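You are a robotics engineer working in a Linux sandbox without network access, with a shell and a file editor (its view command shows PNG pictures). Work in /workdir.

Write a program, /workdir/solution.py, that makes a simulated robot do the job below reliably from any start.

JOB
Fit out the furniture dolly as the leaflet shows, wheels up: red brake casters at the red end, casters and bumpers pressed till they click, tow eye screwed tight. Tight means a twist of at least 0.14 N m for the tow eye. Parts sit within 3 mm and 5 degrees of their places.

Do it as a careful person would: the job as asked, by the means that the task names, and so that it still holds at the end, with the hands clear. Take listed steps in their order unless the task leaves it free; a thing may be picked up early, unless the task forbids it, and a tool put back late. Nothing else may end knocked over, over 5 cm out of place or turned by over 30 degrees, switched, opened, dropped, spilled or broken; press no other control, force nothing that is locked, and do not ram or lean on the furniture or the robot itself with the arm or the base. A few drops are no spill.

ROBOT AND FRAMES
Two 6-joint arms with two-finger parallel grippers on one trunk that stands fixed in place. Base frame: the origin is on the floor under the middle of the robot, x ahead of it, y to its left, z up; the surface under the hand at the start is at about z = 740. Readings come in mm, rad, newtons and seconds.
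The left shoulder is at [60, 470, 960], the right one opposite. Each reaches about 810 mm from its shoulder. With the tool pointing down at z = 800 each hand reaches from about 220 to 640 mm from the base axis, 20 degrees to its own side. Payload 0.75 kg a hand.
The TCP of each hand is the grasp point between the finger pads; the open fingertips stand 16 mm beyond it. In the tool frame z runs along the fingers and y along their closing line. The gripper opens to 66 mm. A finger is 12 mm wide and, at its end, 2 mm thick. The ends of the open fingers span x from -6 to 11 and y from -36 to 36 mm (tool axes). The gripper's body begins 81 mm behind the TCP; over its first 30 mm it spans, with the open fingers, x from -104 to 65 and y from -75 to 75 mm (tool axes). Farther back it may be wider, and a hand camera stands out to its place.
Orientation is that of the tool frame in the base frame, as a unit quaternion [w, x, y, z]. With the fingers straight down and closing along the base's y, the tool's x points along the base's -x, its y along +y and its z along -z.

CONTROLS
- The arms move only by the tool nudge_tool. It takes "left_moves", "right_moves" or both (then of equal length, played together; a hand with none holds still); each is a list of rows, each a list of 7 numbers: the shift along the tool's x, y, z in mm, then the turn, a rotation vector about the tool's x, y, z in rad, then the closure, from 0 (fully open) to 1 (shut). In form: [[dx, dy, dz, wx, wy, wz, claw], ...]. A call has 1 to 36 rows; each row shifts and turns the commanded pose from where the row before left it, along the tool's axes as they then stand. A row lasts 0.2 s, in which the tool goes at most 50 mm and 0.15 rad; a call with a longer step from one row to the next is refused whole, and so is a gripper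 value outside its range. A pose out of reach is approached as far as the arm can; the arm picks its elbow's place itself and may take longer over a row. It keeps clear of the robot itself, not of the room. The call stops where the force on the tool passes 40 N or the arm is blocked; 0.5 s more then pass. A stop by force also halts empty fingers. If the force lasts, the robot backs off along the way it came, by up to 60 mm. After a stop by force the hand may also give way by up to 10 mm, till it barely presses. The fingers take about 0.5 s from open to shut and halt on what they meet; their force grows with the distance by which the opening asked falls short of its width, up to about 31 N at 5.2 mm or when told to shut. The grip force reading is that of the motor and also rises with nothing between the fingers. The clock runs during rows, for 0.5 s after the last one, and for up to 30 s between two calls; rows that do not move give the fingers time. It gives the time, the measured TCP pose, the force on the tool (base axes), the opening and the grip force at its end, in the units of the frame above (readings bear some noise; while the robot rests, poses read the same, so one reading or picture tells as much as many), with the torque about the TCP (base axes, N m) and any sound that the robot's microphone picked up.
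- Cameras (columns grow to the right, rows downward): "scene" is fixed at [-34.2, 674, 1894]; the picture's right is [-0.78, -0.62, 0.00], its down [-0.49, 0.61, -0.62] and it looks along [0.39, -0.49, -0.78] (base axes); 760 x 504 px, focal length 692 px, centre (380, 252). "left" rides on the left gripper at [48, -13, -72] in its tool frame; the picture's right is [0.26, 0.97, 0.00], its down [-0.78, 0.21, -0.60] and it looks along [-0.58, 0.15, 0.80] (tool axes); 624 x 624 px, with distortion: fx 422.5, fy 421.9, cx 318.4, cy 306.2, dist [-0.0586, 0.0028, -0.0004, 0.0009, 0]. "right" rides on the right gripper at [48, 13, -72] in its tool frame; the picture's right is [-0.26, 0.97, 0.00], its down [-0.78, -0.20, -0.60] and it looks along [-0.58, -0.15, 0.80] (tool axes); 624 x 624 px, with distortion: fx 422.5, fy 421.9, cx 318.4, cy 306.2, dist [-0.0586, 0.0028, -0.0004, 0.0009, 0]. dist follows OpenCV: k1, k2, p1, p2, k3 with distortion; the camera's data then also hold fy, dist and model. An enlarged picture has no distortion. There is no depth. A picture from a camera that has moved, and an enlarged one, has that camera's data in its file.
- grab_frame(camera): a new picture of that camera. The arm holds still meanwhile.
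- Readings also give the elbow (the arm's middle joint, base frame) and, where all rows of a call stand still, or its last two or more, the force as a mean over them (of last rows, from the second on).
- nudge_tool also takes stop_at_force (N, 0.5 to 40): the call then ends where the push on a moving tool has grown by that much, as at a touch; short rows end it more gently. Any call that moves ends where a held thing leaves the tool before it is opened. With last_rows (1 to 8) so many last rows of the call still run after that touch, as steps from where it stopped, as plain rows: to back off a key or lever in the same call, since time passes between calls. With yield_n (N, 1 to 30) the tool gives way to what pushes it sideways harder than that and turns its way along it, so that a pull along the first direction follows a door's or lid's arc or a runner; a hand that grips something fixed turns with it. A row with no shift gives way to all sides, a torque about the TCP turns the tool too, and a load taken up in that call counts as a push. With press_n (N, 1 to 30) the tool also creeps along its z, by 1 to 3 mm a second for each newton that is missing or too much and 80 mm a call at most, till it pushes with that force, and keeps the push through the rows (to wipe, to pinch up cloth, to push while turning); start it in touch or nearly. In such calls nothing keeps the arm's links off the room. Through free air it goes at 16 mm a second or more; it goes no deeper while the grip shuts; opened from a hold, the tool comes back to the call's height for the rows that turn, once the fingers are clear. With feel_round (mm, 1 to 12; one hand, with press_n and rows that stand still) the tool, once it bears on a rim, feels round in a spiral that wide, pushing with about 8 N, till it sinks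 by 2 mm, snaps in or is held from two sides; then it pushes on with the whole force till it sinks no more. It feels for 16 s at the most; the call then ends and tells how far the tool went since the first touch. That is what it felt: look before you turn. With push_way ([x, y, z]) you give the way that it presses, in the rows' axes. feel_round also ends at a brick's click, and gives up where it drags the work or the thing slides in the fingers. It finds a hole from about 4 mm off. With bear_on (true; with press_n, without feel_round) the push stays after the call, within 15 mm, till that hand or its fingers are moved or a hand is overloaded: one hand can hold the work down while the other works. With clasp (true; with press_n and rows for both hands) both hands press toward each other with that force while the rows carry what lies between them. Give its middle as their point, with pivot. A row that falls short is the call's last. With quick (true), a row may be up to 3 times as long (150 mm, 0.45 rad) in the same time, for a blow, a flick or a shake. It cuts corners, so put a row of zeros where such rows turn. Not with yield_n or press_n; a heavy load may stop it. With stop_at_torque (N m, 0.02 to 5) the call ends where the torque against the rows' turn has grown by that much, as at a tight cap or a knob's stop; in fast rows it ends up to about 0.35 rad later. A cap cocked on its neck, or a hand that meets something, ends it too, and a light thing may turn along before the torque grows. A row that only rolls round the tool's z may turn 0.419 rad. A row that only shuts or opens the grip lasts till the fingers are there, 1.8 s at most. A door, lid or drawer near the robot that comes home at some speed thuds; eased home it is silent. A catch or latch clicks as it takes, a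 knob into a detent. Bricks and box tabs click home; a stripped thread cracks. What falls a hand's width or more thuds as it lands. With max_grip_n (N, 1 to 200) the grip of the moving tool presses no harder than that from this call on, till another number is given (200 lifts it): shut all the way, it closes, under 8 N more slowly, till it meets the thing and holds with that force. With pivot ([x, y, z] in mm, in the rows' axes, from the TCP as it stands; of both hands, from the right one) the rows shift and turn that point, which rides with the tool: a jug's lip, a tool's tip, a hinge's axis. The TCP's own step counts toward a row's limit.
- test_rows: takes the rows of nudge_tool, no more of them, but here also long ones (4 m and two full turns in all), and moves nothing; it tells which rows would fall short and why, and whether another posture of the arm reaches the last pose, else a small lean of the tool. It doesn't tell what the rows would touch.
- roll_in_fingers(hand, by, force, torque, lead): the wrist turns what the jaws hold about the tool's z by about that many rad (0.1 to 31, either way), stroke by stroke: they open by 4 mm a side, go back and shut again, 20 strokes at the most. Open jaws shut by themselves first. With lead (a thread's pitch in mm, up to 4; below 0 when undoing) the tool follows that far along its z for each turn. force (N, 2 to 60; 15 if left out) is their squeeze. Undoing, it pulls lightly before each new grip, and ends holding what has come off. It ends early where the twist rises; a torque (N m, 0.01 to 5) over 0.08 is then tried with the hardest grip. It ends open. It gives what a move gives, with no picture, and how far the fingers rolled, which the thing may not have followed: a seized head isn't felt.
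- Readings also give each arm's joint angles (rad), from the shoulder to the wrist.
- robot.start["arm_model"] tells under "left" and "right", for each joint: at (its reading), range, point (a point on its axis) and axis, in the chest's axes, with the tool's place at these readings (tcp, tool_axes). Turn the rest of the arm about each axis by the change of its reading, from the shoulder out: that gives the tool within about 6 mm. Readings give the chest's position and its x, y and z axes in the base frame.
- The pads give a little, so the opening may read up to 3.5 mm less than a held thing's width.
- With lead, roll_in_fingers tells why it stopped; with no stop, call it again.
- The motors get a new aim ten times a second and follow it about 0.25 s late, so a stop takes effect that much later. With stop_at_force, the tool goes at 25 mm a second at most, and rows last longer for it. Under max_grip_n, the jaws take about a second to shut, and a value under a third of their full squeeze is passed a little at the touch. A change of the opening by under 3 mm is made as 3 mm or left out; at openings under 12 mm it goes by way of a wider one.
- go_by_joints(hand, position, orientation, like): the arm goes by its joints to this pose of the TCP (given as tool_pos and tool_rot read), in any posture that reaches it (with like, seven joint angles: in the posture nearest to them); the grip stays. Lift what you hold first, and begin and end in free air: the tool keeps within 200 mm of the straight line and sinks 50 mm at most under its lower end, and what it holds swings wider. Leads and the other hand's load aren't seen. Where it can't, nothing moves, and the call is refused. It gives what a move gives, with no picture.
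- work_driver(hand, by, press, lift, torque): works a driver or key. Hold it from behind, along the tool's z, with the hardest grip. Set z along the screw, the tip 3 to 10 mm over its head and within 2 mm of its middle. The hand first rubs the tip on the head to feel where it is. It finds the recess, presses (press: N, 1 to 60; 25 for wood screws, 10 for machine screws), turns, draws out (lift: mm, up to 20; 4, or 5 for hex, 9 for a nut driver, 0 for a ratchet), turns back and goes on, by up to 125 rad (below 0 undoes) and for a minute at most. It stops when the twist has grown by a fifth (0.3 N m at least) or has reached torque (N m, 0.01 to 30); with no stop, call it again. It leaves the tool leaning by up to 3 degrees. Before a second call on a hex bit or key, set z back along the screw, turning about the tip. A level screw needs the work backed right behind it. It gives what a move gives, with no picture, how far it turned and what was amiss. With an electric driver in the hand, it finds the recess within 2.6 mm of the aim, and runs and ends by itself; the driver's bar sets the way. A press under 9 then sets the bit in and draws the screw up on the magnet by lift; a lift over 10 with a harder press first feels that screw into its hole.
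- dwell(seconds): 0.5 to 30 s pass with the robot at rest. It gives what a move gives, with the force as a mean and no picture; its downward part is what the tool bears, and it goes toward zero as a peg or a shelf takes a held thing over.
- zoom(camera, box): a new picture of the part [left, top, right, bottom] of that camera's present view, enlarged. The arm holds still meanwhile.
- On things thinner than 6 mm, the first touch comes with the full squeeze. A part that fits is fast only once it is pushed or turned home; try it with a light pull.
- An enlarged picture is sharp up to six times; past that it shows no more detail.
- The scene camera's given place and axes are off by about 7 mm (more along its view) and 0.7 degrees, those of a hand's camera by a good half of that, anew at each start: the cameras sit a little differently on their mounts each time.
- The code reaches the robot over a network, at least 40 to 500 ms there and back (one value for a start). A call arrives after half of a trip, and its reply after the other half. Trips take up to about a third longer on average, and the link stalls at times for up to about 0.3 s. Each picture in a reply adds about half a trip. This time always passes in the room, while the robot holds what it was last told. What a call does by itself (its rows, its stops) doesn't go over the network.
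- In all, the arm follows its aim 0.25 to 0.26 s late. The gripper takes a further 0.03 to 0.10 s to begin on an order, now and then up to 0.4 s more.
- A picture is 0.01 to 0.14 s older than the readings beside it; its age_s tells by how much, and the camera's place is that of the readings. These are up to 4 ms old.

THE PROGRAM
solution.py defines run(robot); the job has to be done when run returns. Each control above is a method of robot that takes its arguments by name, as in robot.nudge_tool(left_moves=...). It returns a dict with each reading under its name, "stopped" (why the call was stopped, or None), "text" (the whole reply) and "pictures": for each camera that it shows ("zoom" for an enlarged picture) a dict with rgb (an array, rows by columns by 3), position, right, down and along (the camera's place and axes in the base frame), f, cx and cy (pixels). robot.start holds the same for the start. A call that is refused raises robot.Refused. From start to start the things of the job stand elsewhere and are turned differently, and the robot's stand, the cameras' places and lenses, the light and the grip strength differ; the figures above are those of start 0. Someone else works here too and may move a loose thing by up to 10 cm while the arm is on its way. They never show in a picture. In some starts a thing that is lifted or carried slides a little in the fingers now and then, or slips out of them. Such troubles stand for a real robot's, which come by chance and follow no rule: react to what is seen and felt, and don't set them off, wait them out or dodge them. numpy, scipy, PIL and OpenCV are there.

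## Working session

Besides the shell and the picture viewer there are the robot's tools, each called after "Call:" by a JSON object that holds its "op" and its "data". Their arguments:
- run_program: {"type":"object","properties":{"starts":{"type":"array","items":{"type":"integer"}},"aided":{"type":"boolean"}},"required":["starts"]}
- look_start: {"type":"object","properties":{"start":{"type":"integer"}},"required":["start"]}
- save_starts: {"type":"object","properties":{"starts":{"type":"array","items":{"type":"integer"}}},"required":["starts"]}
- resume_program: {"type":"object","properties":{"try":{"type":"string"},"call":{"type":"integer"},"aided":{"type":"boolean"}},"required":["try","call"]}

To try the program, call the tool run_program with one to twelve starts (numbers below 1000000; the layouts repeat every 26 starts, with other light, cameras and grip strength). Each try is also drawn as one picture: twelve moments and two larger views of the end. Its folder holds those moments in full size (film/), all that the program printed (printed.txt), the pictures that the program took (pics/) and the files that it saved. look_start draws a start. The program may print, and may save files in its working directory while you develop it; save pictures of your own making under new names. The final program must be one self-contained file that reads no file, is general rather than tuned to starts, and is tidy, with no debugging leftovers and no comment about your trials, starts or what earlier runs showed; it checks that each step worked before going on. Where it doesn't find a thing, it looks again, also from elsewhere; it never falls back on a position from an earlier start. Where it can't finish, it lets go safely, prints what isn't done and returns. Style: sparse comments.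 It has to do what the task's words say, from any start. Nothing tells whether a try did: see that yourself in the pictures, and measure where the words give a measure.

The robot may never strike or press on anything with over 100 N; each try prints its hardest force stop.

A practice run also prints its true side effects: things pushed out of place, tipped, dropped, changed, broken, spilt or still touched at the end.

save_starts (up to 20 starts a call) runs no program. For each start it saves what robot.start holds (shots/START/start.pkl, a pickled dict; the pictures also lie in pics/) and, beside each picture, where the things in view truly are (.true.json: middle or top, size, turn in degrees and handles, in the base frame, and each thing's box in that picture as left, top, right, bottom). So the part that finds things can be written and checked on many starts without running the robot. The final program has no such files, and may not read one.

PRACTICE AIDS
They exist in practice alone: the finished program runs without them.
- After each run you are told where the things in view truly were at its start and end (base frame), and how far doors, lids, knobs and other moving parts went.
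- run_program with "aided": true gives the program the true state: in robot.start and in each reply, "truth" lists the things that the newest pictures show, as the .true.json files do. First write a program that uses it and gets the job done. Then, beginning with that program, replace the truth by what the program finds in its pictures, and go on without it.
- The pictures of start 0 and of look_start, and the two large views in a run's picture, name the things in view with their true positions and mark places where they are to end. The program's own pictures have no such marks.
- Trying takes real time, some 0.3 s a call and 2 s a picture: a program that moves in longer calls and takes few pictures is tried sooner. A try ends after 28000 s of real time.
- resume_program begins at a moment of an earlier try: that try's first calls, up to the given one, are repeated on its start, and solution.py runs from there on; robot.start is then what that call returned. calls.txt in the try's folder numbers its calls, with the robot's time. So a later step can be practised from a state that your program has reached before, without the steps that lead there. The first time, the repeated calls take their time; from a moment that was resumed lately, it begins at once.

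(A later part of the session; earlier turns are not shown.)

```bash
cd /workdir; cat src/k_job.py src/j_hands.py
```

```text
# ---------------------------------------------------------------- the job

LEEWAY = 44.0                              # mm by which a block may end out of its place


    """A part is nowhere to be found."""


class Job(Fitter):
    def __init__(self, robot):
        super().__init__(robot)
        self.steps = leaflet_steps()

    def open_seats(self):
        return [seat for step in self.steps for seat in step if not seat.thing]

    def bring(self, thing, goals, finish, mounting=True):
        """Carry a part to one of the poses that `goals` gives and do `finish` there."""
        if thing not in map(self.carried, HANDS) and self.loads:
            self.empty_hands()
        for _ in range(9):
            if not self.loads:
                self.take(thing, goals, mounting)
            hand = next(iter(self.loads))
            arm = self.arms[hand]
            cost, step, pose, taken = Route(self.world, thing, goals(), mounting, self.loads[hand][1]).next(hand)
            if not np.isfinite(cost):
                break
            self.make_room_for(arm)
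            with contextlib.suppress(Slid):
                if step == "goal":
                    return finish(arm, pose)
                if step == "rest":
                    self.set_down(arm, pose)
                else:
                    self.hand_over(arm, pose, taken)
        raise Trouble(f"there is no way for the {thing.kind}")

    def cheapest(self, seat):
        """The loose part that is easiest to bring to a seat, and the cost of that."""
        frame = self.body.frame
        things = self.world.loose(seat.kind)
        begun = [thing for thing in things if seat.holds(thing, frame)]
        things = [thing for thing in things if thing in map(self.carried, HANDS)] or begun or things
        routes = [Route(self.world, thing, seat.goals(frame)) for thing in things]
        costs = [route.taking()[0] for route in routes]
        if min(costs) > RELAY + 1:
            costs = [route.first()[0] for route in routes]
        return min(costs) if borne(self.world, stacked([frame]), seat.point)[0] else np.inf, routes[np.argmin(costs)].thing

    def clear_away(self, things, area):
        world = self.world
        for thing in things:
            places = world.on_table(thing, avoid=area, count=30)
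            places += [pose for hole in world.holes(thing.kind) if world.block_under(hole) and not area[cells_of(hole)]
                       for pose in spun(Pose(hole), 30)]
            if not places:
                raise Trouble("there is no room on the table")
            self.bring(thing, lambda: places, self.set_down, mounting=False)

    def draw_near(self, eye):
        """Where no hand can hold the eye plumb, draw its block a little nearer by it; tells whether that was done."""
        world, shoulder = self.world, self.nearer_arm(eye.pose.p).shoulder
        block, toward = world.block_under(eye.pose.p), (shoulder - eye.pose.p) * (1, 1, 0)
        if not block or norm(toward) < 592 or norm(block.pose.p - block.home.p) > LEEWAY - 12:
            return False
        way = unit(toward) * min(norm(toward) - 560, LEEWAY - norm(block.pose.p - block.home.p))
        swept = widened(heights_of([(SHAPES[block.kind], block.pose.moved(way * share)) for share in (0.5, 1)]), 12) > TABLE
        self.clear_away([thing for thing in world.loose("bushing", "bumper") if not thing.body and not world.block_under(thing.pose.p)
                         and swept[cells_of(thing.pose @ part_points(thing.kind))].any()], swept)

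        def goals():
            """The ring ends in line with the arm, so that the fingers may lean as they take its faces."""
            poses = [eye.pose.moved(way).turned(turn(EZ * angle * DEG)) for angle in range(-75, 76, 5)]
            return [pose for pose in poses if abs(pose.R[:, 0] @ unit(way)) > math.cos(27 * DEG)]

        arm = self.grasp(eye, goals, False)
        start, poses = self.held_pose(arm), goals()
        end = poses[Relief(world.heights(eye)).cost(arm, poses, [self.loads[arm.name][1].narrowed()], 0).argmin()]
        end, grip = Pose(start.p + way, turn(EZ * (end.yaw - eye.pose.yaw)) @ start.R), self.loads[arm.name][1]
        path = [arm.solve(start.toward(end, share) @ grip.tool) for share in np.linspace(0, 1, 17)[1:]]
        self.push_along(arm, end, path, 0)
        world.settle(block, block.pose.moved((self.held_pose(arm).p - start.p) * (1, 1, 0)))
        self.let_go(arm, flat(*eye.pose.p[:2], self.held_pose(arm).yaw, eye.pose.p[2]))
        eye.failed.clear()
        return True

    def shift_frame(self, seat, cost):
        """Move the frame if that makes a seat much easier to fill; tells whether it did."""
        body, world, slot = self.body, self.world, Body.SLOTS["frame"]
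        here = body.state[slot].copy()
        for shift in itertools.islice(shifts_for(world, seat, [other for other in self.open_seats() if other is not seat]), 10):
            if shift.find_grips(world) > 10:
                continue
            body.state[slot] = (*shift.path[-1].p[:2], shift.path[-1].yaw)
            gain = min(cost, TOO_HARD) - self.cheapest(seat)[0] - RELAY * (1 + len(shift.in_the_way))
            body.state[slot] = here
            if gain > 0:
                self.clear_away(shift.in_the_way, shift.swept())
                self.slide_frame(shift)
                return True
        return False

    def next_seat(self, step):
        """The farthest seat first, so that nothing is in the way; of the bumpers the nearer, before the frame is moved."""
        def distance(seat):
            parts = self.world.loose(seat.kind)
            arms = [self.nearer_arm(thing.middle) for thing in parts]
            return min(norm(self.body.frame @ seat.point - arm.shoulder) for arm in arms)

        return (min if step[0].kind == "bumper" else max)((seat for seat in step if not seat.thing), key=distance)

    def fill_one(self, step):
        kind = step[0].kind
        if self.last_seen is not None:
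            self.search(PARTS, [], [])
        for _ in range(2):
            if not self.world.loose(kind):
                self.search([kind], [], [])
        if not self.world.loose(kind):
            raise Gone(f"no {kind} is to be found")
        seat = self.next_seat(step)
        cost, thing = self.cheapest(seat)
        if not self.loads and (kind == "eye" and self.draw_near(thing) or cost > 7.5 and self.shift_frame(seat, cost)):
            return
        if not borne(self.world, stacked([self.body.frame]), seat.point)[0]:
            raise Trouble("the frame overhangs the table")
        fit = {"bushing": self.drop_in, "eye": self.screw_in}.get(kind, self.press_home)

        def goals():
            return seat.goals(self.body.frame)

        # A part that already stands in its seat is worked on there, but taken out every third time.
        begun = not self.loads and seat.holds(thing, self.body.frame)
        seat.tries += begun
        if begun and kind == "eye":
            done = self.screw_on(thing, seat)
        elif begun and seat.tries % 3:
            done = fit(self.grasp(thing, goals, False), max(goals(), key=lambda goal: np.trace(goal.R.T @ thing.pose.R)), seat)
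        else:
            done = self.bring(thing, goals, lambda arm, goal: fit(arm, goal, seat))
        if done:
            seat.thing, thing.fitted = thing, True
            thing.place(flat(*seat.point[:2], (self.body.frame.inv() @ thing.pose).yaw, seat.point[2]), self.body)

    def come_up(self):
        """After trouble: note a part that has slipped out, and raise the hands."""
        body = self.body
        for hand, (thing, grip) in list(self.loads.items()):
            arm = self.arms[hand]
            body.play({arm: arm.still(2)})
            if arm.opening < grip.width - 4.5:
                self.last_seen = self.held_pose(arm).p * (1, 1, 0) + EZ * TABLE
                self.world.things.remove(thing)
                del self.loads[hand]
            elif arm.tool.p[2] < 870:
                self.lift(arm, 35)
        free = [arm for hand, arm in self.arms.items() if hand not in self.loads]
        body.follow({arm: [arm.tool.moved(EZ * np.clip(890 - arm.tool.p[2], 0, 60))] for arm in free})
        body.grip(OPENING, *free)

    def empty_hands(self):
        self.come_up()
        for hand in list(self.loads):
            self.lay_down(self.arms[hand])

    def lay_down(self, arm):
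        """Put the held part back, or on the table in a way that it rests, or else as it is held."""
        thing, grip = self.loads[arm.name]
        stances = LOOKS[thing.kind].stances[thing.kind in CASTERS:] + [resting(thing.kind, -self.held_pose(arm).R[2])]
        relief = Relief(self.world.heights(thing))
        back = [thing.pose] * bool(not thing.body or self.world.in_hole(thing, thing.pose))
        for poses in itertools.chain([back], (self.world.on_table(thing, [stance], arms=[arm]) for stance in stances)):
            cost = relief.cost(arm, poses, [grip.narrowed()])[:, 0] if poses else [np.inf]
            if np.isfinite(min(cost)):
                self.make_room_for(arm)
                with contextlib.suppress(Trouble):
                    return self.set_down(arm, poses[np.argmin(cost)])
                if not self.loads or arm.opening < grip.width - 4.5:
                    break
                self.lift(arm, 35)
        raise Trouble(f"the {thing.kind} cannot be put down")

    def work(self):
        self.survey()
        for step in self.steps:
            for _ in range(6 + 4 * len(step)):
                if all(seat.thing for seat in step):
                    break
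                try:
                    self.fill_one(step)
                except Trouble as trouble:
                    self.recover(trouble)
            if not all(seat.thing for seat in step):
                return

    def recover(self, trouble):
        for _ in range(3):
            try:
                if isinstance(trouble, Lost):
                    self.come_up()
                    self.find_anew()
                    trouble = None
                return self.empty_hands()
            except Lost as lost:
                trouble = lost
            except Trouble:
                continue


def run(robot):
    job = Job(robot)
    try:
        job.work()
    except (Trouble, Gone, robot.Refused) as trouble:
        print("Stopped:", trouble)
    with contextlib.suppress(Trouble, robot.Refused):
        job.empty_hands()
        job.send(WAIT)
    left = [seat.name for seat in job.open_seats()]
    print("Not done: " + "; ".join(left) if left else "The dolly is fitted out.")


# ---------------------------------------------------------------- taking, placing, pressing and screwing

# How far a part enters its seat, and how far its leading end lies below its origin.
ENTRY = {"bumper": PIN_HEIGHT, "bushing": SHANK, "eye": EYE_SHANK, "plain caster": STEM, "brake caster": STEM}
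TIP = {**ENTRY, "bumper": 0.0}
HOVER, RISE = 5.0, 6.0                     # how far over its hole a part is lined up, and the run-up above that
DITHER = [(r * math.cos(a * DEG), r * math.sin(a * DEG)) for r, angles in ((0, (0, 0)), (1.6, (0, 180, 90, 270)), (0, (0,)),
                                                                           (3, (30, 210, 90, 270, 150, 330))) for a in angles]
BEARING = 5.8                              # N as read; with less, a hand that stands still is only held by its joints' friction
PRESSES = (11, 17, 22, 27, 32)             # N, one after the other until the part clicks
TIGHT = 0.42                               # N m as read, the joint's friction included
PITCH = 1.25


class Slid(Trouble):
    """The part has moved in the fingers so far that its way has to be planned anew."""


class Fitter(Looker):
    def grasp(self, thing, goals, mounting):
        """Grip a part by the hand and grip that suit where it is going; gives the arm."""
        body, world = self.body, self.world
        cost, hand, grip = Route(world, thing, goals(), mounting).first()
        arm = self.arms[hand] if np.isfinite(cost) else self.nearer_arm(thing.middle)
        picture = self.overlook(arm, thing.middle, like=(thing.pose @ grip.tool).R)
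        self.review(picture)
        self.confirm(picture, thing)
        cost, hand, grip = Route(world, thing, goals(), mounting).first()
        if not np.isfinite(cost):
            raise Trouble(f"the {thing.kind} cannot be reached")
        arm, target = self.arms[hand], thing.pose @ grip.tool
        self.make_room_for(arm)
        wide = Relief(world.heights(thing)).cost(arm, [thing.pose.moved(EZ * 14)], [Grip(grip.tool, OPENING)])[0, 0] < 0.4
        arm.claw = 0.0 if wide else 1 - grip.gape / OPENING
        body.follow({arm: self.way_to(arm, target.moved(EZ * 41)) + [target.moved(EZ * 16)]})
        fit = self.see(body.photo(hand), thing, 9)
        thing.failed.append((hand, target.R))
        unmoved = fit.score > 0.4 and norm(gap(fit.pose, thing.pose) * (1, 1, 1, 30, 30, 30)) < 4.5
        if not good(thing.kind, fit) and not unmoved:
            body.follow({arm: [arm.tool.moved(EZ * 40)]})
            raise Trouble(f"the {thing.kind} is not between the fingers")
        world.settle(thing, fit.pose)
        target = thing.pose @ grip.tool
        arm.claw = 1 - grip.gape / OPENING
        body.follow({arm: [target.moved(EZ * 10), target]})
        body.trim(arm, target, PINCH, sideways=1.3)
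        body.grip(0, arm)
        if abs(arm.opening - grip.width) > 2.6:
            body.grip(grip.gape, arm)
            body.follow({arm: [arm.tool.moved(EZ * 50)]})
            raise Trouble(f"the {thing.kind} was not gripped well")
        self.loads[hand] = thing, grip.slid(grip.tool @ Pose((target.inv() @ arm.tool).p * (1, 0, 1)))
        return arm

    def take(self, thing, goals, mounting):
        arm = self.grasp(thing, goals, mounting)
        self.lift(arm, ENTRY[thing.kind] + 14 if tilt_of(thing.pose.R) < 20 * DEG else 35)
        self.check_load(arm, self.body.photo(arm.name))
        thing.failed.pop()

    def lift(self, arm, height):
        """Raise a held part. In the frame a little is tried first, and one that sticks there is let go."""
        start, thing = arm.tool, self.carried(arm.name)
        if self.world.on_frame(self.held_pose(arm).p):
            self.body.follow({arm: [start.moved(EZ * 15)]})
            if arm.tool.p[2] < start.p[2] + 6:
                self.let_go(arm, start @ self.loads[arm.name][1].tool.inv())
                raise Trouble(f"the {thing.kind} sticks")
        thing.clicks = 0
        self.body.follow({arm: [start.moved(EZ * height)]})

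    def let_go(self, arm, pose):
        thing, grip = self.loads.pop(arm.name)
        self.body.grip(grip.gape, arm)
        self.world.settle(thing, pose)
        self.body.follow({arm: [arm.tool.moved(EZ * 30 - arm.tool.R[:, 2] * 18)]})

    def hold_at(self, arm, pose):
        """The tool's pose that has the held part at this pose. An upright eye is held plumb, to be turned."""
< truncated lines 306-381 >
...SHAPES[hole.block.kind if hole.block else "frame"], hole.carrier

        def blur(pose):
            tool = self.hold_at(arm, pose)
            points = pose @ part_points(thing.kind)
            if (points[:, 2] < relief.levels[1][2][0][cells_of(points)]).any():
                return np.inf
            picture.pose = tool @ arm.mount()
            edges = Edges(picture, shape, base, [(SHAPES[thing.kind], pose)])
            pixels, slopes = pixel_slopes(picture, edges, base)
            information = slopes.T @ (slopes * (edges.weight * picture.shows(pixels))[:, None])
            cov = np.linalg.inv(information + np.linalg.inv(about(spread(4, 0.5), base.p - picture.pose.p)))
            return math.sqrt(np.trace(about(cov, hole.pose.p - base.p)[:2, :2])) + 0.1 * relief.cost(arm, [pose], [grip], 0)[0, 0]

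        places = [hole.pose.moved((x, y, height + 28)) for x, y in itertools.product((0, -35, 35), repeat=2)]
        self.travel(arm, self.hold_at(arm, min(places, key=blur)))
        if not self.sight(arm, hole, 1.5):
            raise Lost("the place for a part is not where it was")
        self.body.follow({arm: [self.hold_at(arm, hole.pose.moved(EZ * rise)) for rise in (height + 22, height + 2)]})

    def line_up(self, arm, hole, height, offset):
        """Bring the held part over its hole by sight, and rehearse the way down; gives the goal aimed at."""
        for _ in range(3):
            self.sight(arm, hole)
            goal = hole.pose.moved((*offset, 0))
            want = self.hold_at(arm, goal.moved(EZ * height))
            if not np.isfinite(arm.strain(want.R, want.p)):
                raise Slid
            miss = gap(want, arm.tool)
            for _ in range(2):
                self.lower(arm, goal, height, rise=RISE)
                arm.rested_freely()
            if norm(miss[:2]) < 4 and norm(miss[3:]) < 4 * DEG:
                break
        return goal

    def enter(self, arm, goal):
        """Start the held part into its hole, unless it is in already; gives the goal as it is felt then."""
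        kind, hole, held = self.carried(arm.name).kind, Hole(self.world, goal), self.held_pose(arm)
        rim, depth = ENTRY[kind], {"bushing": 3.2, "eye": 4}.get(kind, ENTRY[kind] - 7)
        if norm((held.p - goal.p)[:2]) < 8 and held.p[2] < goal.p[2] + rim - depth:
            return flat(*held.p[:2], held.yaw, goal.p[2])
        self.approach(arm, hole, rim + HOVER)
        for offset in DITHER:
            goal = self.line_up(arm, hole, rim + HOVER, offset)
            height = self.peck(arm, goal, rim, depth + 3)
            # Stirring would swing the smaller parts in the fingers.
            if height > rim - depth and kind not in ("bushing", "eye"):
                self.stir(arm, goal)
                height = self.feel_down(arm, goal, rim - depth - 3)
            if height < rim - depth:
                return goal.moved((self.held_pose(arm).p - goal.p) * (1, 1, 0))
            self.body.follow({arm: [self.hold_at(arm, goal.moved(EZ * (rim + HOVER + 4)))]})
        raise Trouble(f"the {kind} does not go into its hole")

    def ease_down(self, arm, goal):
        """Set a bushing straight by sight, and twist it where it binds, for a push would wedge it; gives the goal as it is then."""
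        for _ in range(5):
            self.check_load(arm, self.body.photo(arm.name))
            held, height = self.held_pose(arm), self.height_over(arm, goal)
            goal = flat(*(held @ (-EZ * min(height + 3, SHANK)))[:2], held.yaw, goal.p[2])
            if tilt_of(held.R) > 3 * DEG:
                self.lower(arm, goal, height)
            if self.feel_down(arm, goal, 2, gently=True) < 6:
                break
            goal = self.wriggle(arm, goal)
            if self.feel_down(arm, goal, 2) < 6:
                break
        return goal

    def stand_in(self, arm, goal):
        """Leave the held part standing in a hole; tells whether it was felt to go all the way down."""
        goal = self.enter(arm, goal)
        if self.carried(arm.name).kind == "bushing":
            goal = self.ease_down(arm, goal)
        else:
            self.feel_down(arm, goal, 2)
        height = self.height_over(arm, goal)
        self.let_go(arm, goal.moved(EZ * height * (height > 6)))
        return height < 6

    def set_down(self, arm, pose):
        """Leave the held part at a resting place."""
        thing = self.carried(arm.name)
        if not self.world.in_hole(thing, pose):
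            self.travel(arm, self.hold_at(arm, pose.moved(EZ * 14)))
            if self.check_load(arm, self.body.photo(arm.name)):
                raise Slid
            self.body.trim(arm, self.hold_at(arm, pose.moved(EZ * 10)), sideways=3, upright=4)
            self.feel_down(arm, pose, -3, gently=True)
            self.let_go(arm, pose)
        else:
            self.stand_in(arm, pose)

    def sits(self, arm, thing, seat):
        """How far above its seat a part is seen to sit; None if it is not there, or not straight."""
        picture = self.body.photo(arm.name)
        self.check_frame(picture)
        pose = Pose(self.body.frame @ seat.point, turn(EZ * thing.pose.yaw))
        fits = [self.see(picture, thing, 3, pose.moved(EZ * rise), spread((0.7, 0.7, 4), 1.5, 6)) for rise in (0, 8, 16)]
        fit = max(fits, key=lambda fit: fit.score)
        if fit.score > GOOD_SCORE.get(thing.kind, 0.6) - 0.1 and tilt_of(fit.pose.R) < 6 * DEG and norm((fit.pose.p - pose.p)[:2]) < 3.5:
            return fit.pose.p[2] - pose.p[2]

    def drop_in(self, arm, goal, seat):
        thing = self.carried(arm.name)
        felt, height = self.stand_in(arm, goal), self.sits(arm, thing, seat)
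        return felt if height is None else height < 3

    def press_home(self, arm, goal, seat):
        thing, clicks = self.carried(arm.name), self.body.clicks
        goal = self.enter(arm, goal)
        height = self.lower(arm, goal, min(self.height_over(arm, goal), 1), 4)
        for force in PRESSES:
            if self.body.clicks > clicks or height < -7:
                break
            height = self.lower(arm, goal, max(height - 2, 0) if height > 3 else height - 0.5, force)
        self.let_go(arm, goal)
        thing.clicks = max(thing.clicks + self.body.clicks - clicks, 0)
        height = self.sits(arm, thing, seat)
        return thing.clicks > 0 and (height is None or height < 5)

    def start_eye(self, arm, goal):
        """Put the eye's tip into the insert and turn it till the thread takes; gives the goal as it is then."""
        hole, above = Hole(self.world, goal), EYE_SHANK + HOVER
        self.approach(arm, hole, above)
        # A touch on the rail beside the insert tells the height that the eye must sink below.
        along = self.body.frame.R[:, 0]
        goal = self.line_up(arm, hole, above, along[:2] * math.copysign(12, along @ (arm.shoulder - goal.p)))
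        rim = self.peck(arm, goal, EYE_SHANK, 9)
        for offset in DITHER:
            self.body.follow({arm: [self.hold_at(arm, pose.moved(EZ * (rim + HOVER + 4))) for pose in (goal, hole.pose)]})
            goal = self.line_up(arm, hole, rim + HOVER, offset)
            self.peck(arm, goal, rim, 5)
            for _ in range(2):
                height = self.push_along(arm, goal, arm.rolled(2.75), 2)
            goal = flat(*goal.p[:2], self.held_pose(arm).yaw, goal.p[2])
            if height < rim - 2.8:
                return goal
        raise Trouble("the eye does not go into the insert")

    def screw_in(self, arm, goal, seat):
        """Start the eye's thread, then turn it half a turn at a time until it is tight."""
        body, thing = self.body, self.carried(arm.name)
        goal = min(spun(goal, 5), key=lambda pose: abs(arm.solve(self.hold_at(arm, pose))[5] * arm.signs[5] + 2.7))
        goal = self.start_eye(arm, goal)
        del self.loads[arm.name]
        body.grip(52, arm)
        self.world.settle(thing, goal.moved(EZ * 7))
        body.follow({arm: [arm.tool.moved(EZ * 14)]})
        return self.tighten(arm, thing, seat)

    def screw_on(self, thing, seat):
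        """Go on with an eye that already stands in the insert."""
        arm = self.nearer_arm(thing.pose.p)
        self.make_room_for(arm)
        self.travel(arm, Pose(thing.pose.p + EZ * 55, downward(heading(thing.pose.p - arm.shoulder))), 58)
        return self.tighten(arm, thing, seat)

    def see_eye_in(self, arm, thing, seat):
        """Find how the eye stands in the insert; gives its height, or None if it does not stand there."""
        picture = self.body.photo(arm.name)
        if not self.check_frame(picture):
            raise Lost("the frame is not where it was")
        axis = self.body.frame @ seat.point
        guesses = [pose for rise in (0, 3.5, 7) for pose in spun(Pose(axis + EZ * rise), 8, 180)]
        fit = find_eye(picture, guesses, 1.5, self.world.scene(thing), spread((0.7, 0.7, 2.5), 1.5, 5))
        if good("eye", fit) and norm((fit.pose.p - axis)[:2]) < 3.5:
            self.world.settle(thing, flat(*axis[:2], fit.pose.yaw, fit.pose.p[2]))
            return fit.pose.p[2] - axis[2]

    def tighten(self, arm, thing, seat):
        body, height, sure = self.body, 7.0, False
        for _ in range(24):
            height = height if sure else self.see_eye_in(arm, thing, seat)
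            if height is None:
                break
            # The fingers close across the ring, the wrist as far back as it goes.
            axis = body.frame @ seat.point
            holds = [Pose(axis + EZ * (height + 34.5), downward(thing.pose.yaw + k * math.pi)) for k in range(2)]
            hold = min(holds, key=lambda pose: abs(arm.solve(pose)[5] * arm.signs[5] + 1.55))
            body.follow({arm: [hold]})
            body.trim(arm, hold, sideways=1.5, upright=2.5, tries=3)
            body.grip(0, arm)
            start, sure = arm.roll, 2.5 < arm.opening < 10
            tight = sure and self.wind(arm, min(start + math.pi, 3.0), 2.0 * (height > 6))
            body.grip(52, arm)
            height = max(height - (arm.roll - start) * PITCH / (2 * math.pi), 0)
            self.world.settle(thing, flat(*axis[:2], arm.tool.yaw if sure else thing.pose.yaw, axis[2] + height))
            if tight:
                body.follow({arm: [arm.tool.moved(EZ * 20)]})
                height, sure = self.see_eye_in(arm, thing, seat), False
                if height is None or height < 2.5:
                    body.follow({arm: [arm.tool.moved(EZ * 30)]})
                    return True
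        self.last_seen = thing.middle
        self.world.things.remove(thing)
        raise Trouble("the eye does not come tight")

    def wind(self, arm, end, sink):
        """Roll the wrist on to an angle; tells whether the eye came tight before that."""
        while arm.roll < end - 0.25:
            if not self.body.play({arm: arm.rows(arm.rolled(end - arm.roll, sink)) + arm.still(1)}, stop_at_torque=0.1):
                break
            for _ in range(30):
                self.body.play({arm: arm.twist(0.022) + arm.still(1)})
                if arm.torque[2] > TIGHT:
                    self.body.play({arm: arm.twist(-0.035) + arm.still(1)})
                    return True
                if arm.roll > 3.02:
                    break
        return False

    def hand_over(self, giver, pose, taken):
        body, taker = self.body, self.arms[OTHER[giver.name]]
        thing, given = self.loads[giver.name]
        self.make_room_for(giver)
        self.travel(giver, self.hold_at(giver, pose))
        if self.check_load(giver, body.photo(giver.name)):
            raise Slid
        target = self.held_pose(giver) @ taken.tool
        way = target.R[:, 2]
        self.travel(taker, target.moved(-way * 95 + EY * SIDE[taker.name] * 40), OPENING)
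        seen = self.held_pose(giver)
        for back, play in ((55, 14), (18, 7)):
            body.follow({taker: [(seen @ taken.tool).moved(-way * back)]})
            picture = body.photo(taker.name)
            fit = locate(picture, SHAPES[thing.kind], [seen], spread(play / 2, 3), play * 3.5, backdrop=None)
            if fit.score < 0.35:
                body.follow({taker: [target.moved(-way * 95)]})
                raise Trouble(f"the {thing.kind} is not seen in the other hand")
            seen, taker.claw = fit.pose, 1 - taken.gape / OPENING
        target = seen @ taken.tool
        body.follow({taker: [target]})
        body.trim(taker, target, PINCH, sideways=1.3)
        body.grip(0, taker)
        leaving = giver if abs(taker.opening - taken.width) < 3.5 else taker
        if leaving is giver:
            self.loads = {taker.name: (thing, taken)}
        body.grip((given if leaving is giver else taken).gape, leaving)
        back = leaving.tool.moved(-leaving.tool.R[:, 2] * 70)
        body.follow({leaving: [back, back.moved(EY * SIDE[leaving.name] * 50 + EZ * 20)]})
        self.send(WAIT, [leaving.name])
        if leaving is taker:
            raise Trouble(f"the {thing.kind} was not gripped well")
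        self.check_load(taker, body.photo(taker.name))

    def slide_frame(self, shift):
        """Take the frame by its rails with both hands and draw it along the table."""
        body, arms = self.body, list(self.arms.values())
        self.make_room_for(arms[0])
        for arm in arms:
            tool = shift.grips[arm.name].tool
            self.travel(arm, (body.frame @ tool).moved(EZ * 40), OPENING)
            if not self.check_frame(body.photo(arm.name), 1.5) or norm(body.frame.p - shift.path[0].p) > 9:
                raise Lost("the frame is not where it was")
            frame = body.frame
            body.follow({arm: [(frame @ tool).moved(EZ * 20)]})
            body.trim(arm, (frame @ tool).moved(EZ * 18), PINCH, sideways=1.2, upright=3)
            body.follow({arm: [frame @ tool]})
            body.trim(arm, frame @ tool, PINCH, sideways=2.5, upright=2.5)
        body.grip(0, *arms)
        if all(abs(arm.opening - 54) < 4 for arm in arms):
            holds = {arm: shift.path[0].inv() @ arm.tool for arm in arms}
            path = [a.toward(b, share) for a, b in zip(shift.path, shift.path[1:]) for share in (0.25, 0.5, 0.75, 1)]
            body.play({arm: arm.rows([arm.solve(frame @ holds[arm]) for frame in path]) + arm.still(2) for arm in arms})
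            ends = {arm: path[-1] @ holds[arm] for arm in arms}
            body.play({arm: arm.rows([arm.solve(ends[arm].moved((ends[arm].p - arm.tool.p) * (1, 1, 0)))]) + arm.still(2) for arm in arms})
            body.play({arm: arm.rows([arm.solve(ends[arm])]) + arm.still(1) for arm in arms})
            body.reset_frame(path[-1].moved(np.mean([arm.tool.p - ends[arm].p for arm in arms], 0)), 7, 3)
        body.grip(OPENING, *arms)
        body.follow({arm: [arm.tool.moved(EZ * 55)] for arm in arms})
        for arm in arms:
            self.see_frame(body.photo(arm.name))
        self.send(WAIT)
```

```bash
cd /workdir; cat exp/trace.py | head -120; awk '$1+0>=457 && $1+0<=500' runs/022_start111/trace.txt | cut -c1-230 | head -90
```

```text
# ================================================================ development only
import pickle, time as _time, os, traceback, json
np.set_printoptions(precision=1, suppress=True, linewidth=220)
cv2.setNumThreads(1)
class Spy:
    def __init__(s, robot):
        s.robot, s.start, s.Refused, s.n, s.t, s.truth = robot, robot.start, robot.Refused, 0, 0, {}
        s.note('start', {}, robot.start)
    def note(s, name, kw, r):
        d = {k: v for k, v in r.items() if k not in ('pictures', 'text')}
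        d['pics'] = {k: {a: b for a, b in v.items() if a != 'rgb'} for k, v in r.get('pictures', {}).items()}
        with open('log.pkl', 'ab') as f: pickle.dump((name, kw, d), f)
        s.t = r.get('t', s.t)
        if r.get('heard'): LOG('  HEARD', r['heard'])
        if r.get('stopped'): LOG('  STOPPED', r['stopped'][:90])
        if 'truth' in r and r.get('pictures'): s.truth = r['truth']
    def __getattr__(s, name):
        def f(**kw):
            r = getattr(s.robot, name)(**kw); s.n += 1; s.note(name, kw, r)
            return r
        return f
SPY = None; DEPTH = [0]
def LOG(*a):
    with open('trace.txt', 'a') as f: print('%4d %4.0f' % ((SPY.n, SPY.t) if SPY else (0, 0)), ' ' * DEPTH[0], *a, file=f)
def brief(x):
    if isinstance(x, Pose): return '(%.0f,%.0f,%.0f|%.0f/%.0f)' % (*x.p[:2], x.p[2] - TABLE, x.yaw / DEG, tilt_of(x.R) / DEG)
    if isinstance(x, Hole): return brief(x.pose)
    if isinstance(x, Thing): return x.kind + brief(x.pose)
    if isinstance(x, Arm): return x.name[0].upper()
    if isinstance(x, Seat): return 'seat%s' % x.point[:2].astype(int).tolist()
    if isinstance(x, Grip): return 'grip%.0f' % (math.atan2(-x.tool.R[2, 0], -x.tool.R[2, 2]) / DEG)
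    if isinstance(x, Shift): return brief(x.path[0]) + '->' + brief(x.path[-1]) + str([brief(g.tool) for g in x.grips.values()])
    if isinstance(x, (float, np.floating)): return '%.1f' % x
    if isinstance(x, (str, int, bool, np.bool_, np.ndarray)) or x is None: return str(x)
    if isinstance(x, tuple): return '(' + ' '.join(map(brief, x)) + ')'
    return ''
def traced(cls, name, before=True):
    f = getattr(cls, name)
    def g(*a, **k):
        text = name + ' ' + ' '.join(filter(None, map(brief, a[1:])))
        if before: LOG(text)
        DEPTH[0] += 1
        try: r = f(*a, **k)
        except Trouble as e:
            DEPTH[0] -= 1
            if not getattr(e, 'told', 0): LOG('!!', type(e).__name__, name, str(e)[:80]); e.told = 1
            raise
        DEPTH[0] -= 1
        if r is not None or not before: LOG(name if before else text, '=', brief(r))
        return r
    setattr(cls, name, g)
for _n in 'take grasp draw_near ease_down find_anew come_up start_eye set_down stand_in approach screw_on enter press_home drop_in screw_in tighten hand_over slide_frame wriggle lay_down survey scene_views shift_frame empty_hands'.split(): traced(Job, _n)
for _n in 'cheapest sits find_frame see_eye_in wind'.split(): traced(Job, _n, False)
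for _n in ('first', 'next'): traced(Route, _n, False)
_NAME = {id(v): k for k, v in SHAPES.items()}
_TRUE = {'frame': ('dolly frame', (0, 0, 20)), 'bushing': ('caster bushing', (0, 0, -9)), 'bumper': ('end bumper', (0, 0, 13)), 'eye': ('tow eye', (0, 0, 14.5)),
         'plain caster': ('plain caster', (2.5, 0, 10)), 'brake caster': ('brake caster', (12, 0, 10)), 'tray': ('scrap tray', (0, 0, 14)),
         'bushing block': ('bushing block', (0, 0, 17)), 'caster block': ('caster block', (0, 0, 17))}
def true_miss(kind, pose):
    T = [t for t in SPY.truth if t['name'] == _TRUE[kind][0]]; c = pose @ _TRUE[kind][1]
    if not T: return ''
    t = min(T, key=lambda t: norm(c - t['centre']))
    return 'true%s/%s' % (np.round(t['centre'] - c).astype(int).tolist(), t.get('tilt', 0))
_locate = locate; FITS = []
def locate(picture, solids, guesses, *a, **k):
    fit = _locate(picture, solids, guesses, *a, **k); kind = _NAME.get(id(solids))
    if kind: mark(picture, kind, fit, guesses[0])
    return fit
def mark(picture, kind, fit, guess):
        g = gap(fit.pose, guess); solids = SHAPES[kind]
        LOG('.', kind, '%.2f/%d' % (fit.score, fit.count), 'moved', g[:3], '%.0fdeg' % (norm(g[3:]) / DEG), true_miss(kind, fit.pose))
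        picture.__dict__.setdefault('marks', []).append(np.rint(Edges(picture, solids, fit.pose, (), 6.0).pixels).astype(int))
        img = np.clip(picture.rgb, 0, 255).astype(np.uint8)
        for m, marks in enumerate(picture.marks):
            for x, y in marks: img[max(y, 0):y + 2, max(x, 0):x + 2] = ((0, 255, 0), (0, 200, 255), (255, 0, 255))[m % 3]
        cv2.imwrite('v%04d.jpg' % picture.__dict__.setdefault('number', SPY.n), img[..., ::-1], [cv2.IMWRITE_JPEG_QUALITY, 80])
_find_eye = find_eye
def find_eye(picture, guesses, play, others, cov=None):
    fit = _find_eye(picture, guesses, play, others, cov)
    if picture.camera != 'scene' and fit.score > .5 or len(guesses) in (1, 9, 69): mark(picture, 'eye', fit, guesses[len(guesses) // 2])
    return fit
_lower = Job.lower
def tip_text(self, arm, goal):
    tip = -EZ * TIP[self.carried(arm.name).kind]; held = self.held_pose(arm); out = unit((goal.p - arm.shoulder) * (1, 1, 0)); d = held @ tip - goal @ tip
    return 'rad %.1f tan %.1f h %.1f %.1fdeg F %s open %.1f' % (d @ out, d @ np.cross(EZ, out), self.height_over(arm, goal), norm(gap(held, goal)[3:5]) / DEG, arm.force, arm.opening)
def lower(self, arm, goal, height, force=0.0, rise=0.0):
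    h = _lower(self, arm, goal, height, force, rise)
    LOG('lower to %.1f f%.0f:' % (height, force), tip_text(self, arm, goal)); return h
Job.lower = lower
_stir = Job.stir
def stir(self, arm, goal):
    h = _stir(self, arm, goal)
    LOG('stir:', tip_text(self, arm, goal)); return h
_push_along = Job.push_along
def push_along(self, arm, goal, path, force):
    q = arm.q; h = _push_along(self, arm, goal, path, force)
    if abs(q[5] - arm.q[5]) > .2: LOG('turned:', tip_text(self, arm, goal))
    return h
Job.push_along = push_along
Job.stir = stir
_trim = Body.trim
def trim(self, arm, pose, point=(0, 0, 12), **k):
    n = SPY.n; m0 = pose @ point - arm.tool @ point; r = _trim(self, arm, pose, point, **k)
    LOG('trim', SPY.n - n, m0, '->', pose @ point - arm.tool @ point); return r
Body.trim = trim
_grip = Body.grip
def grip(self, opening, *arms):
    _grip(self, opening, *arms)
    if not opening: LOG('grip', [a.opening for a in arms])
Body.grip = grip
_survey = Job.survey
def survey(self):
    _survey(self); w = self.world
    LOG('frame', brief(self.body.frame), 'edges', w.front, w.left, 'missing', w.missing(WANTED), 'cpu %.0f' % _time.process_time())
    for t in w.things: LOG('  ', brief(t))
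    for a in self.arms.values(): LOG(a.name, a.errors[:6] / DEG, a.errors[6:12], a.errors[12:] / DEG)
Job.survey = survey
class _P(pickle.Pickler):
 457  973    . frame 0.89/313 moved [0.3 0.1 0.6] 0deg true[3, 1, -1]/0
 457  973    . brake caster 0.77/227 moved [0.1 0.3 0.8] 2deg true[3, 1, -1]/0
 457  973    . brake caster 0.76/226 moved [ 0.   0.5 -7.2] 2deg true[3, 1, -1]/0
 457  973    . brake caster 0.41/113 moved [ 0.7  0.7 -2.5] 1deg true[3, 0, -13]/0
 457  973   sits L brake caster(260,61,51|56/0) seat[125, -82] = 0.8
 457  973  press_home = True
 457  973  === fill brake caster cpu 118
 457  973   first  = (5.8 right grip105)
 457  973  cheapest seat[125, 82] = (5.8 brake caster(527,-263,15|71/92))
 457  973  take brake caster(527,-263,15|71/92) True
 457  973   grasp brake caster(527,-263,15|71/92) True
 457  973    first  = (5.8 right grip105)
 460  984    . tray 0.49/54 moved [-6.6  3.8  3.5] 0deg true[4, 4, 6]/0
 460  984    . brake caster 0.72/186 moved [ 0.7  0.3 -1.2] 1deg true[3, 2, 2]/91
 460  984    . brake caster 0.72/185 moved [ 0.2 -0.2 -0.4] 0deg true[3, 2, 2]/91
 460  984    . brake caster 0.55/142 moved [ 0.8 -0.7  0.1] 1deg true[0, 24, 0]/91
 460  984    first  = (7.6 right grip90)
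 462  988    . brake caster 0.51/125 moved [ 0.9 -0.1  0.8] 1deg true[2, 2, 2]/91
 467  994    trim 4 [-3.1 -0.2 -2.2] -> [1.  0.2 1.2]
 468  995    grip [9.8]
 468  995   grasp = R
 470  996   . brake caster 0.56/17 moved [-0.9  0.5  0.4] 1deg true[3, 1, 1]/91
 470  996   . brake caster 0.53/16 moved [-1.2  0.4 -2.5] 6deg true[4, 1, 5]/91
 470  996   . brake caster 0.32/18 moved [ 10.    2.5 -15.1] 49deg true[-4, -3, 10]/91
 470  996  next right = (6.6 hand over (340,0,150|164/66) grip28)
 470  996  hand_over R (340,0,150|164/66) grip28
 471 1000     STOPPED stopped in row 3 (right hand): the held thing left the tool; the commanded pose is now the
 471 1000  !! Trouble hand_over stopped in row 3 (right hand): the held thing left the tool; the commanded pose 
 471 1000  empty_hands 
 471 1000   come_up 
 474 1005  === fill brake caster cpu 122
 476 1007  . caster block 0.98/262 moved [-0.2  4.   0.8] 1deg true[4, 1, 0]/0
 476 1007  . tray 0.61/94 moved [-3.9  4.3  4.1] 0deg true[2, 4, 6]/0
 476 1007  . brake caster 0.73/140 moved [ 0.4 -0.5 -0.7] 4deg true[5, 0, -2]/91
 476 1007  . brake caster 0.56/112 moved [ 0.8  0.4 -0.5] 3deg true[7, 21, -2]/91
 476 1007  . brake caster 0.73/140 moved [-0.5 -2.2 -0.5] 5deg true[5, 0, -2]/91
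 476 1007  . brake caster 0.56/112 moved [ 0.5 -1.3 -0.4] 3deg true[7, 21, -2]/91
 476 1007  scene_views 
 481 1014  scene_views = 
 483 1021  . caster block 0.98/278 moved [0.  0.4 0.1] 0deg true[4, 1, 0]/0
 483 1021  . tray 0.83/95 moved [-0.7 -3.5 -0.3] 0deg true[2, 7, 6]/0
 483 1021  . brake caster 0.73/131 moved [ 1.  -0.3 -0.4] 3deg true[4, 0, -2]/91
 483 1021  . brake caster 0.61/121 moved [ 1.1 -0.2  0.1] 3deg true[6, 22, -3]/91
 483 1021  . brake caster 0.72/126 moved [ 0.2  0.6 -0.1] 3deg true[4, -2, -2]/91
 483 1021  . brake caster 0.59/117 moved [ 0.7 -1.8  0.2] 5deg true[6, 21, -3]/91
 483 1021  . brake caster 0.62/121 moved [-0.7 -0.8 -0.4] 2deg true[4, -2, -2]/91
 483 1021  . brake caster 0.57/113 moved [ 0.1 -2.6 -0.6] 3deg true[6, 22, -2]/91
 483 1021  . brake caster 0.70/127 moved [-0.3 -0.  -0.1] 3deg true[4, -3, -2]/91
 483 1021  . brake caster 0.59/118 moved [ 0.1 -2.   0. ] 3deg true[6, 21, -3]/91
 483 1021   first  = (8.8 right grip105)
 483 1021  cheapest seat[125, 82] = (8.8 brake caster(501,-256,17|61/90))
 483 1021  shift_frame seat[125, 82] 8.8
 483 1021    first  = (8.8 right grip105)
 483 1021   cheapest seat[125, 82] = (8.8 brake caster(501,-256,17|61/90))
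 483 1021    first  = (8.8 right grip105)
 483 1021   cheapest seat[125, 82] = (8.8 brake caster(501,-256,17|61/90))
 483 1021    first  = (8.8 right grip105)
 483 1021   cheapest seat[125, 82] = (8.8 brake caster(501,-256,17|61/90))
 483 1021    first  = (8.8 right grip105)
 483 1021   cheapest seat[125, 82] = (8.8 brake caster(501,-256,17|61/90))
 483 1021    first  = (8.9 right grip105)
 483 1021   cheapest seat[125, 82] = (8.9 brake caster(501,-256,17|61/90))
 483 1021    first  = (8.8 right grip105)
 483 1021   cheapest seat[125, 82] = (8.8 brake caster(501,-256,17|61/90))
 483 1021    first  = (8.8 right grip105)
 483 1021   cheapest seat[125, 82] = (8.8 brake caster(501,-256,17|61/90))
 483 1021    first  = (8.8 right grip105)
 483 1021   cheapest seat[125, 82] = (8.8 brake caster(501,-256,17|61/90))
 483 1021    first  = (8.8 right grip105)
 483 1021   cheapest seat[125, 82] = (8.8 brake caster(501,-256,17|61/90))
 483 1021    first  = (8.8 right grip105)
 483 1021   cheapest seat[125, 82] = (8.8 brake caster(501,-256,17|61/90))
 483 1021  shift_frame = False
 483 1021  take brake caster(501,-256,17|61/90) True
 483 1021   grasp brake caster(501,-256,17|61/90) True
 483 1021    first  = (8.8 right grip105)
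 485 1032    . brake caster 0.68/169 moved [ 0.6 -1.1 -1.6] 2deg true[4, 1, 0]/91
 485 1032    . brake caster 0.69/173 moved [ 0.5 -0.5 -1.1] 1deg true[4, 1, 1]/91
 485 1032    . brake caster 0.58/149 moved [ 1.1 -1.2 -0.6] 1deg true[5, 24, -1]/91
 485 1032    first  = (10.0 right grip-90)
 487 1041    . brake caster 0.56/203 moved [-0.9  1.6 -0.8] 0deg true[5, 0, 2]/91
 492 1047    trim 4 [ -3.9  -1.1 -11.2] -> [ -4.5  -1.1 -10.7]
 493 1048      STOPPED stopped in row 1 (right hand): the force on the tool passed its limit at 40 N (the reading
 493 1048    grip [10.0]
 493 1048   grasp = R
 495 1049  !! Trouble take the brake caster has slipped
 495 1049  empty_hands 
 495 1049   come_up 
 498 1055  === fill brake caster cpu 134
 500 1057  . caster block 0.92/214 moved [-0.5  3.3 -1.3] 1deg true[4, 0, 1]/0
```

```bash
cd /workdir; sed -n 78,160p src/j_hands.py
```

```text
        self.body.follow({arm: [arm.tool.moved(EZ * 30 - arm.tool.R[:, 2] * 18)]})

    def hold_at(self, arm, pose):
        """The tool's pose that has the held part at this pose. An upright eye is held plumb, to be turned."""
        thing, grip = self.loads[arm.name]
        tool = pose @ grip.tool
        if thing.kind == "eye" and np.isfinite(grip.mount_cost) and tilt_of(pose.R) < DEG:
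            return tool.turned(swing(tool.R[:, 2], -EZ), pose @ (-EZ * EYE_SHANK))
        return tool

    def held_pose(self, arm):
        return arm.tool @ self.loads[arm.name][1].tool.inv()

    def height_over(self, arm, goal):
        return self.held_pose(arm).p[2] - goal.p[2]

    def lower(self, arm, goal, height, force=0.0, rise=0.0):
        """Lead the held part to a height over its goal, first up by `rise`, and push; gives the height that it got to."""
        start = self.height_over(arm, goal) + rise
        steps = np.linspace(start, height, 2 + int(abs(start - height) / 5))
        path = [arm.solve(self.hold_at(arm, goal.moved(EZ * step))) for step in ([start, *steps] if rise else steps[1:])]
        return self.push_along(arm, goal, path, force)

    def push_along(self, arm, goal, path, force):
        stopped = self.body.play({arm: arm.rows(path, force, self.held_pose(arm).p) + arm.still(2)})
        if stopped and (force < PRESSES[0] or "left the tool" in stopped):
            raise (Trouble if "left the tool" in stopped else Lost)(stopped)
        return self.height_over(arm, goal)

    def stir(self, arm, goal):
        """Push lightly while the waist and the wrist lead the part's tip round a small circle."""
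        tip = self.held_pose(arm) @ (-EZ * TIP[self.carried(arm.name).kind])
        steer = np.linalg.pinv(arm.jacobian(arm.q, tip)[:2] * (1, 0, 0, 1, 1, 0))
        circle = [2.2 * vec(math.cos(angle), math.sin(angle)) for angle in np.arange(12) * math.pi / 6]
        return self.push_along(arm, goal, [arm.q + steer @ shift for shift in [*circle, vec(0, 0)]], 2)

    def wriggle(self, arm, goal):
        """Turn the held part a little about its axis, where it is; gives the goal turned likewise."""
        thing, grip = self.loads[arm.name]
        held, angles = self.held_pose(arm), vec(-1.25, 1.25, -1, 1, -0.5, 0.5) * TWIST * DEG
        poses = [goal.moved(EZ * 12).turned(turn(EZ * angle)) for angle in angles]
        cost = Relief(self.world.heights(thing)).cost(arm, poses, [grip.narrowed()], 0)[:, 0]
        if not np.isfinite(cost.min()):
            return goal
        spins = turns(EZ, np.linspace(0, angles[(cost + 1 / np.abs(angles)).argmin()], 9)[1:])
        self.push_along(arm, goal, [arm.solve(self.hold_at(arm, held.turned(R))) for R in spins], 1.5)
        return goal.turned(spins[-1])

    def feel_down(self, arm, goal, height, gently=False):
        """Lower the held part a little at a time, until it is at a height or rests on something; gives its height."""
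        at, stalls, force = self.height_over(arm, goal), 0, 0.0
        while at > height + 1 and stalls < (1 if gently else 2) and force < 7 and not (gently and arm.force[2] > 1.5 * BEARING):
            step = min(arm.stride, at - height + 1)
            before, at = at, self.lower(arm, goal, at - step, force)
            stalls, force = (0, 0.0) if before - at > 0.4 * step else (stalls + (arm.force[2] > BEARING), force + 1.5)
        return at

    def peck(self, arm, goal, rim, depth):
        """Come down on a hole's rim as rehearsed and feel on for some depth; gives the height."""
        self.lower(arm, goal, rim - 1 - arm.stride, rise=RISE)
        return self.feel_down(arm, goal, rim - depth)

    def sight(self, arm, hole, doubt=0.3):
        """Look at the held part and its hole; tells whether the frame or block with the hole is seen."""
        picture = self.body.photo(arm.name)
        if hole.block:
            fit = self.see(picture, hole.block, 8)
            seen = fit.score > 0.35
            self.world.settle(hole.block, fit.pose if seen else hole.block.pose)
        else:
            seen = self.check_frame(picture, doubt)
        if self.check_load(arm, picture):
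            raise Slid
        return seen

    def approach(self, arm, hole, height):
        """Stop on the way to a hole where the held part hides the least of what tells its place, and look."""
        thing, grip = self.loads[arm.name]
        picture, relief = self.body.develop(arm.name, self.body.first_pictures[arm.name]), Relief(self.world.heights(thing))
        shape, base = SHAPES[hole.block.kind if hole.block else "frame"], hole.carrier

        def blur(pose):
            tool = self.hold_at(arm, pose)
```

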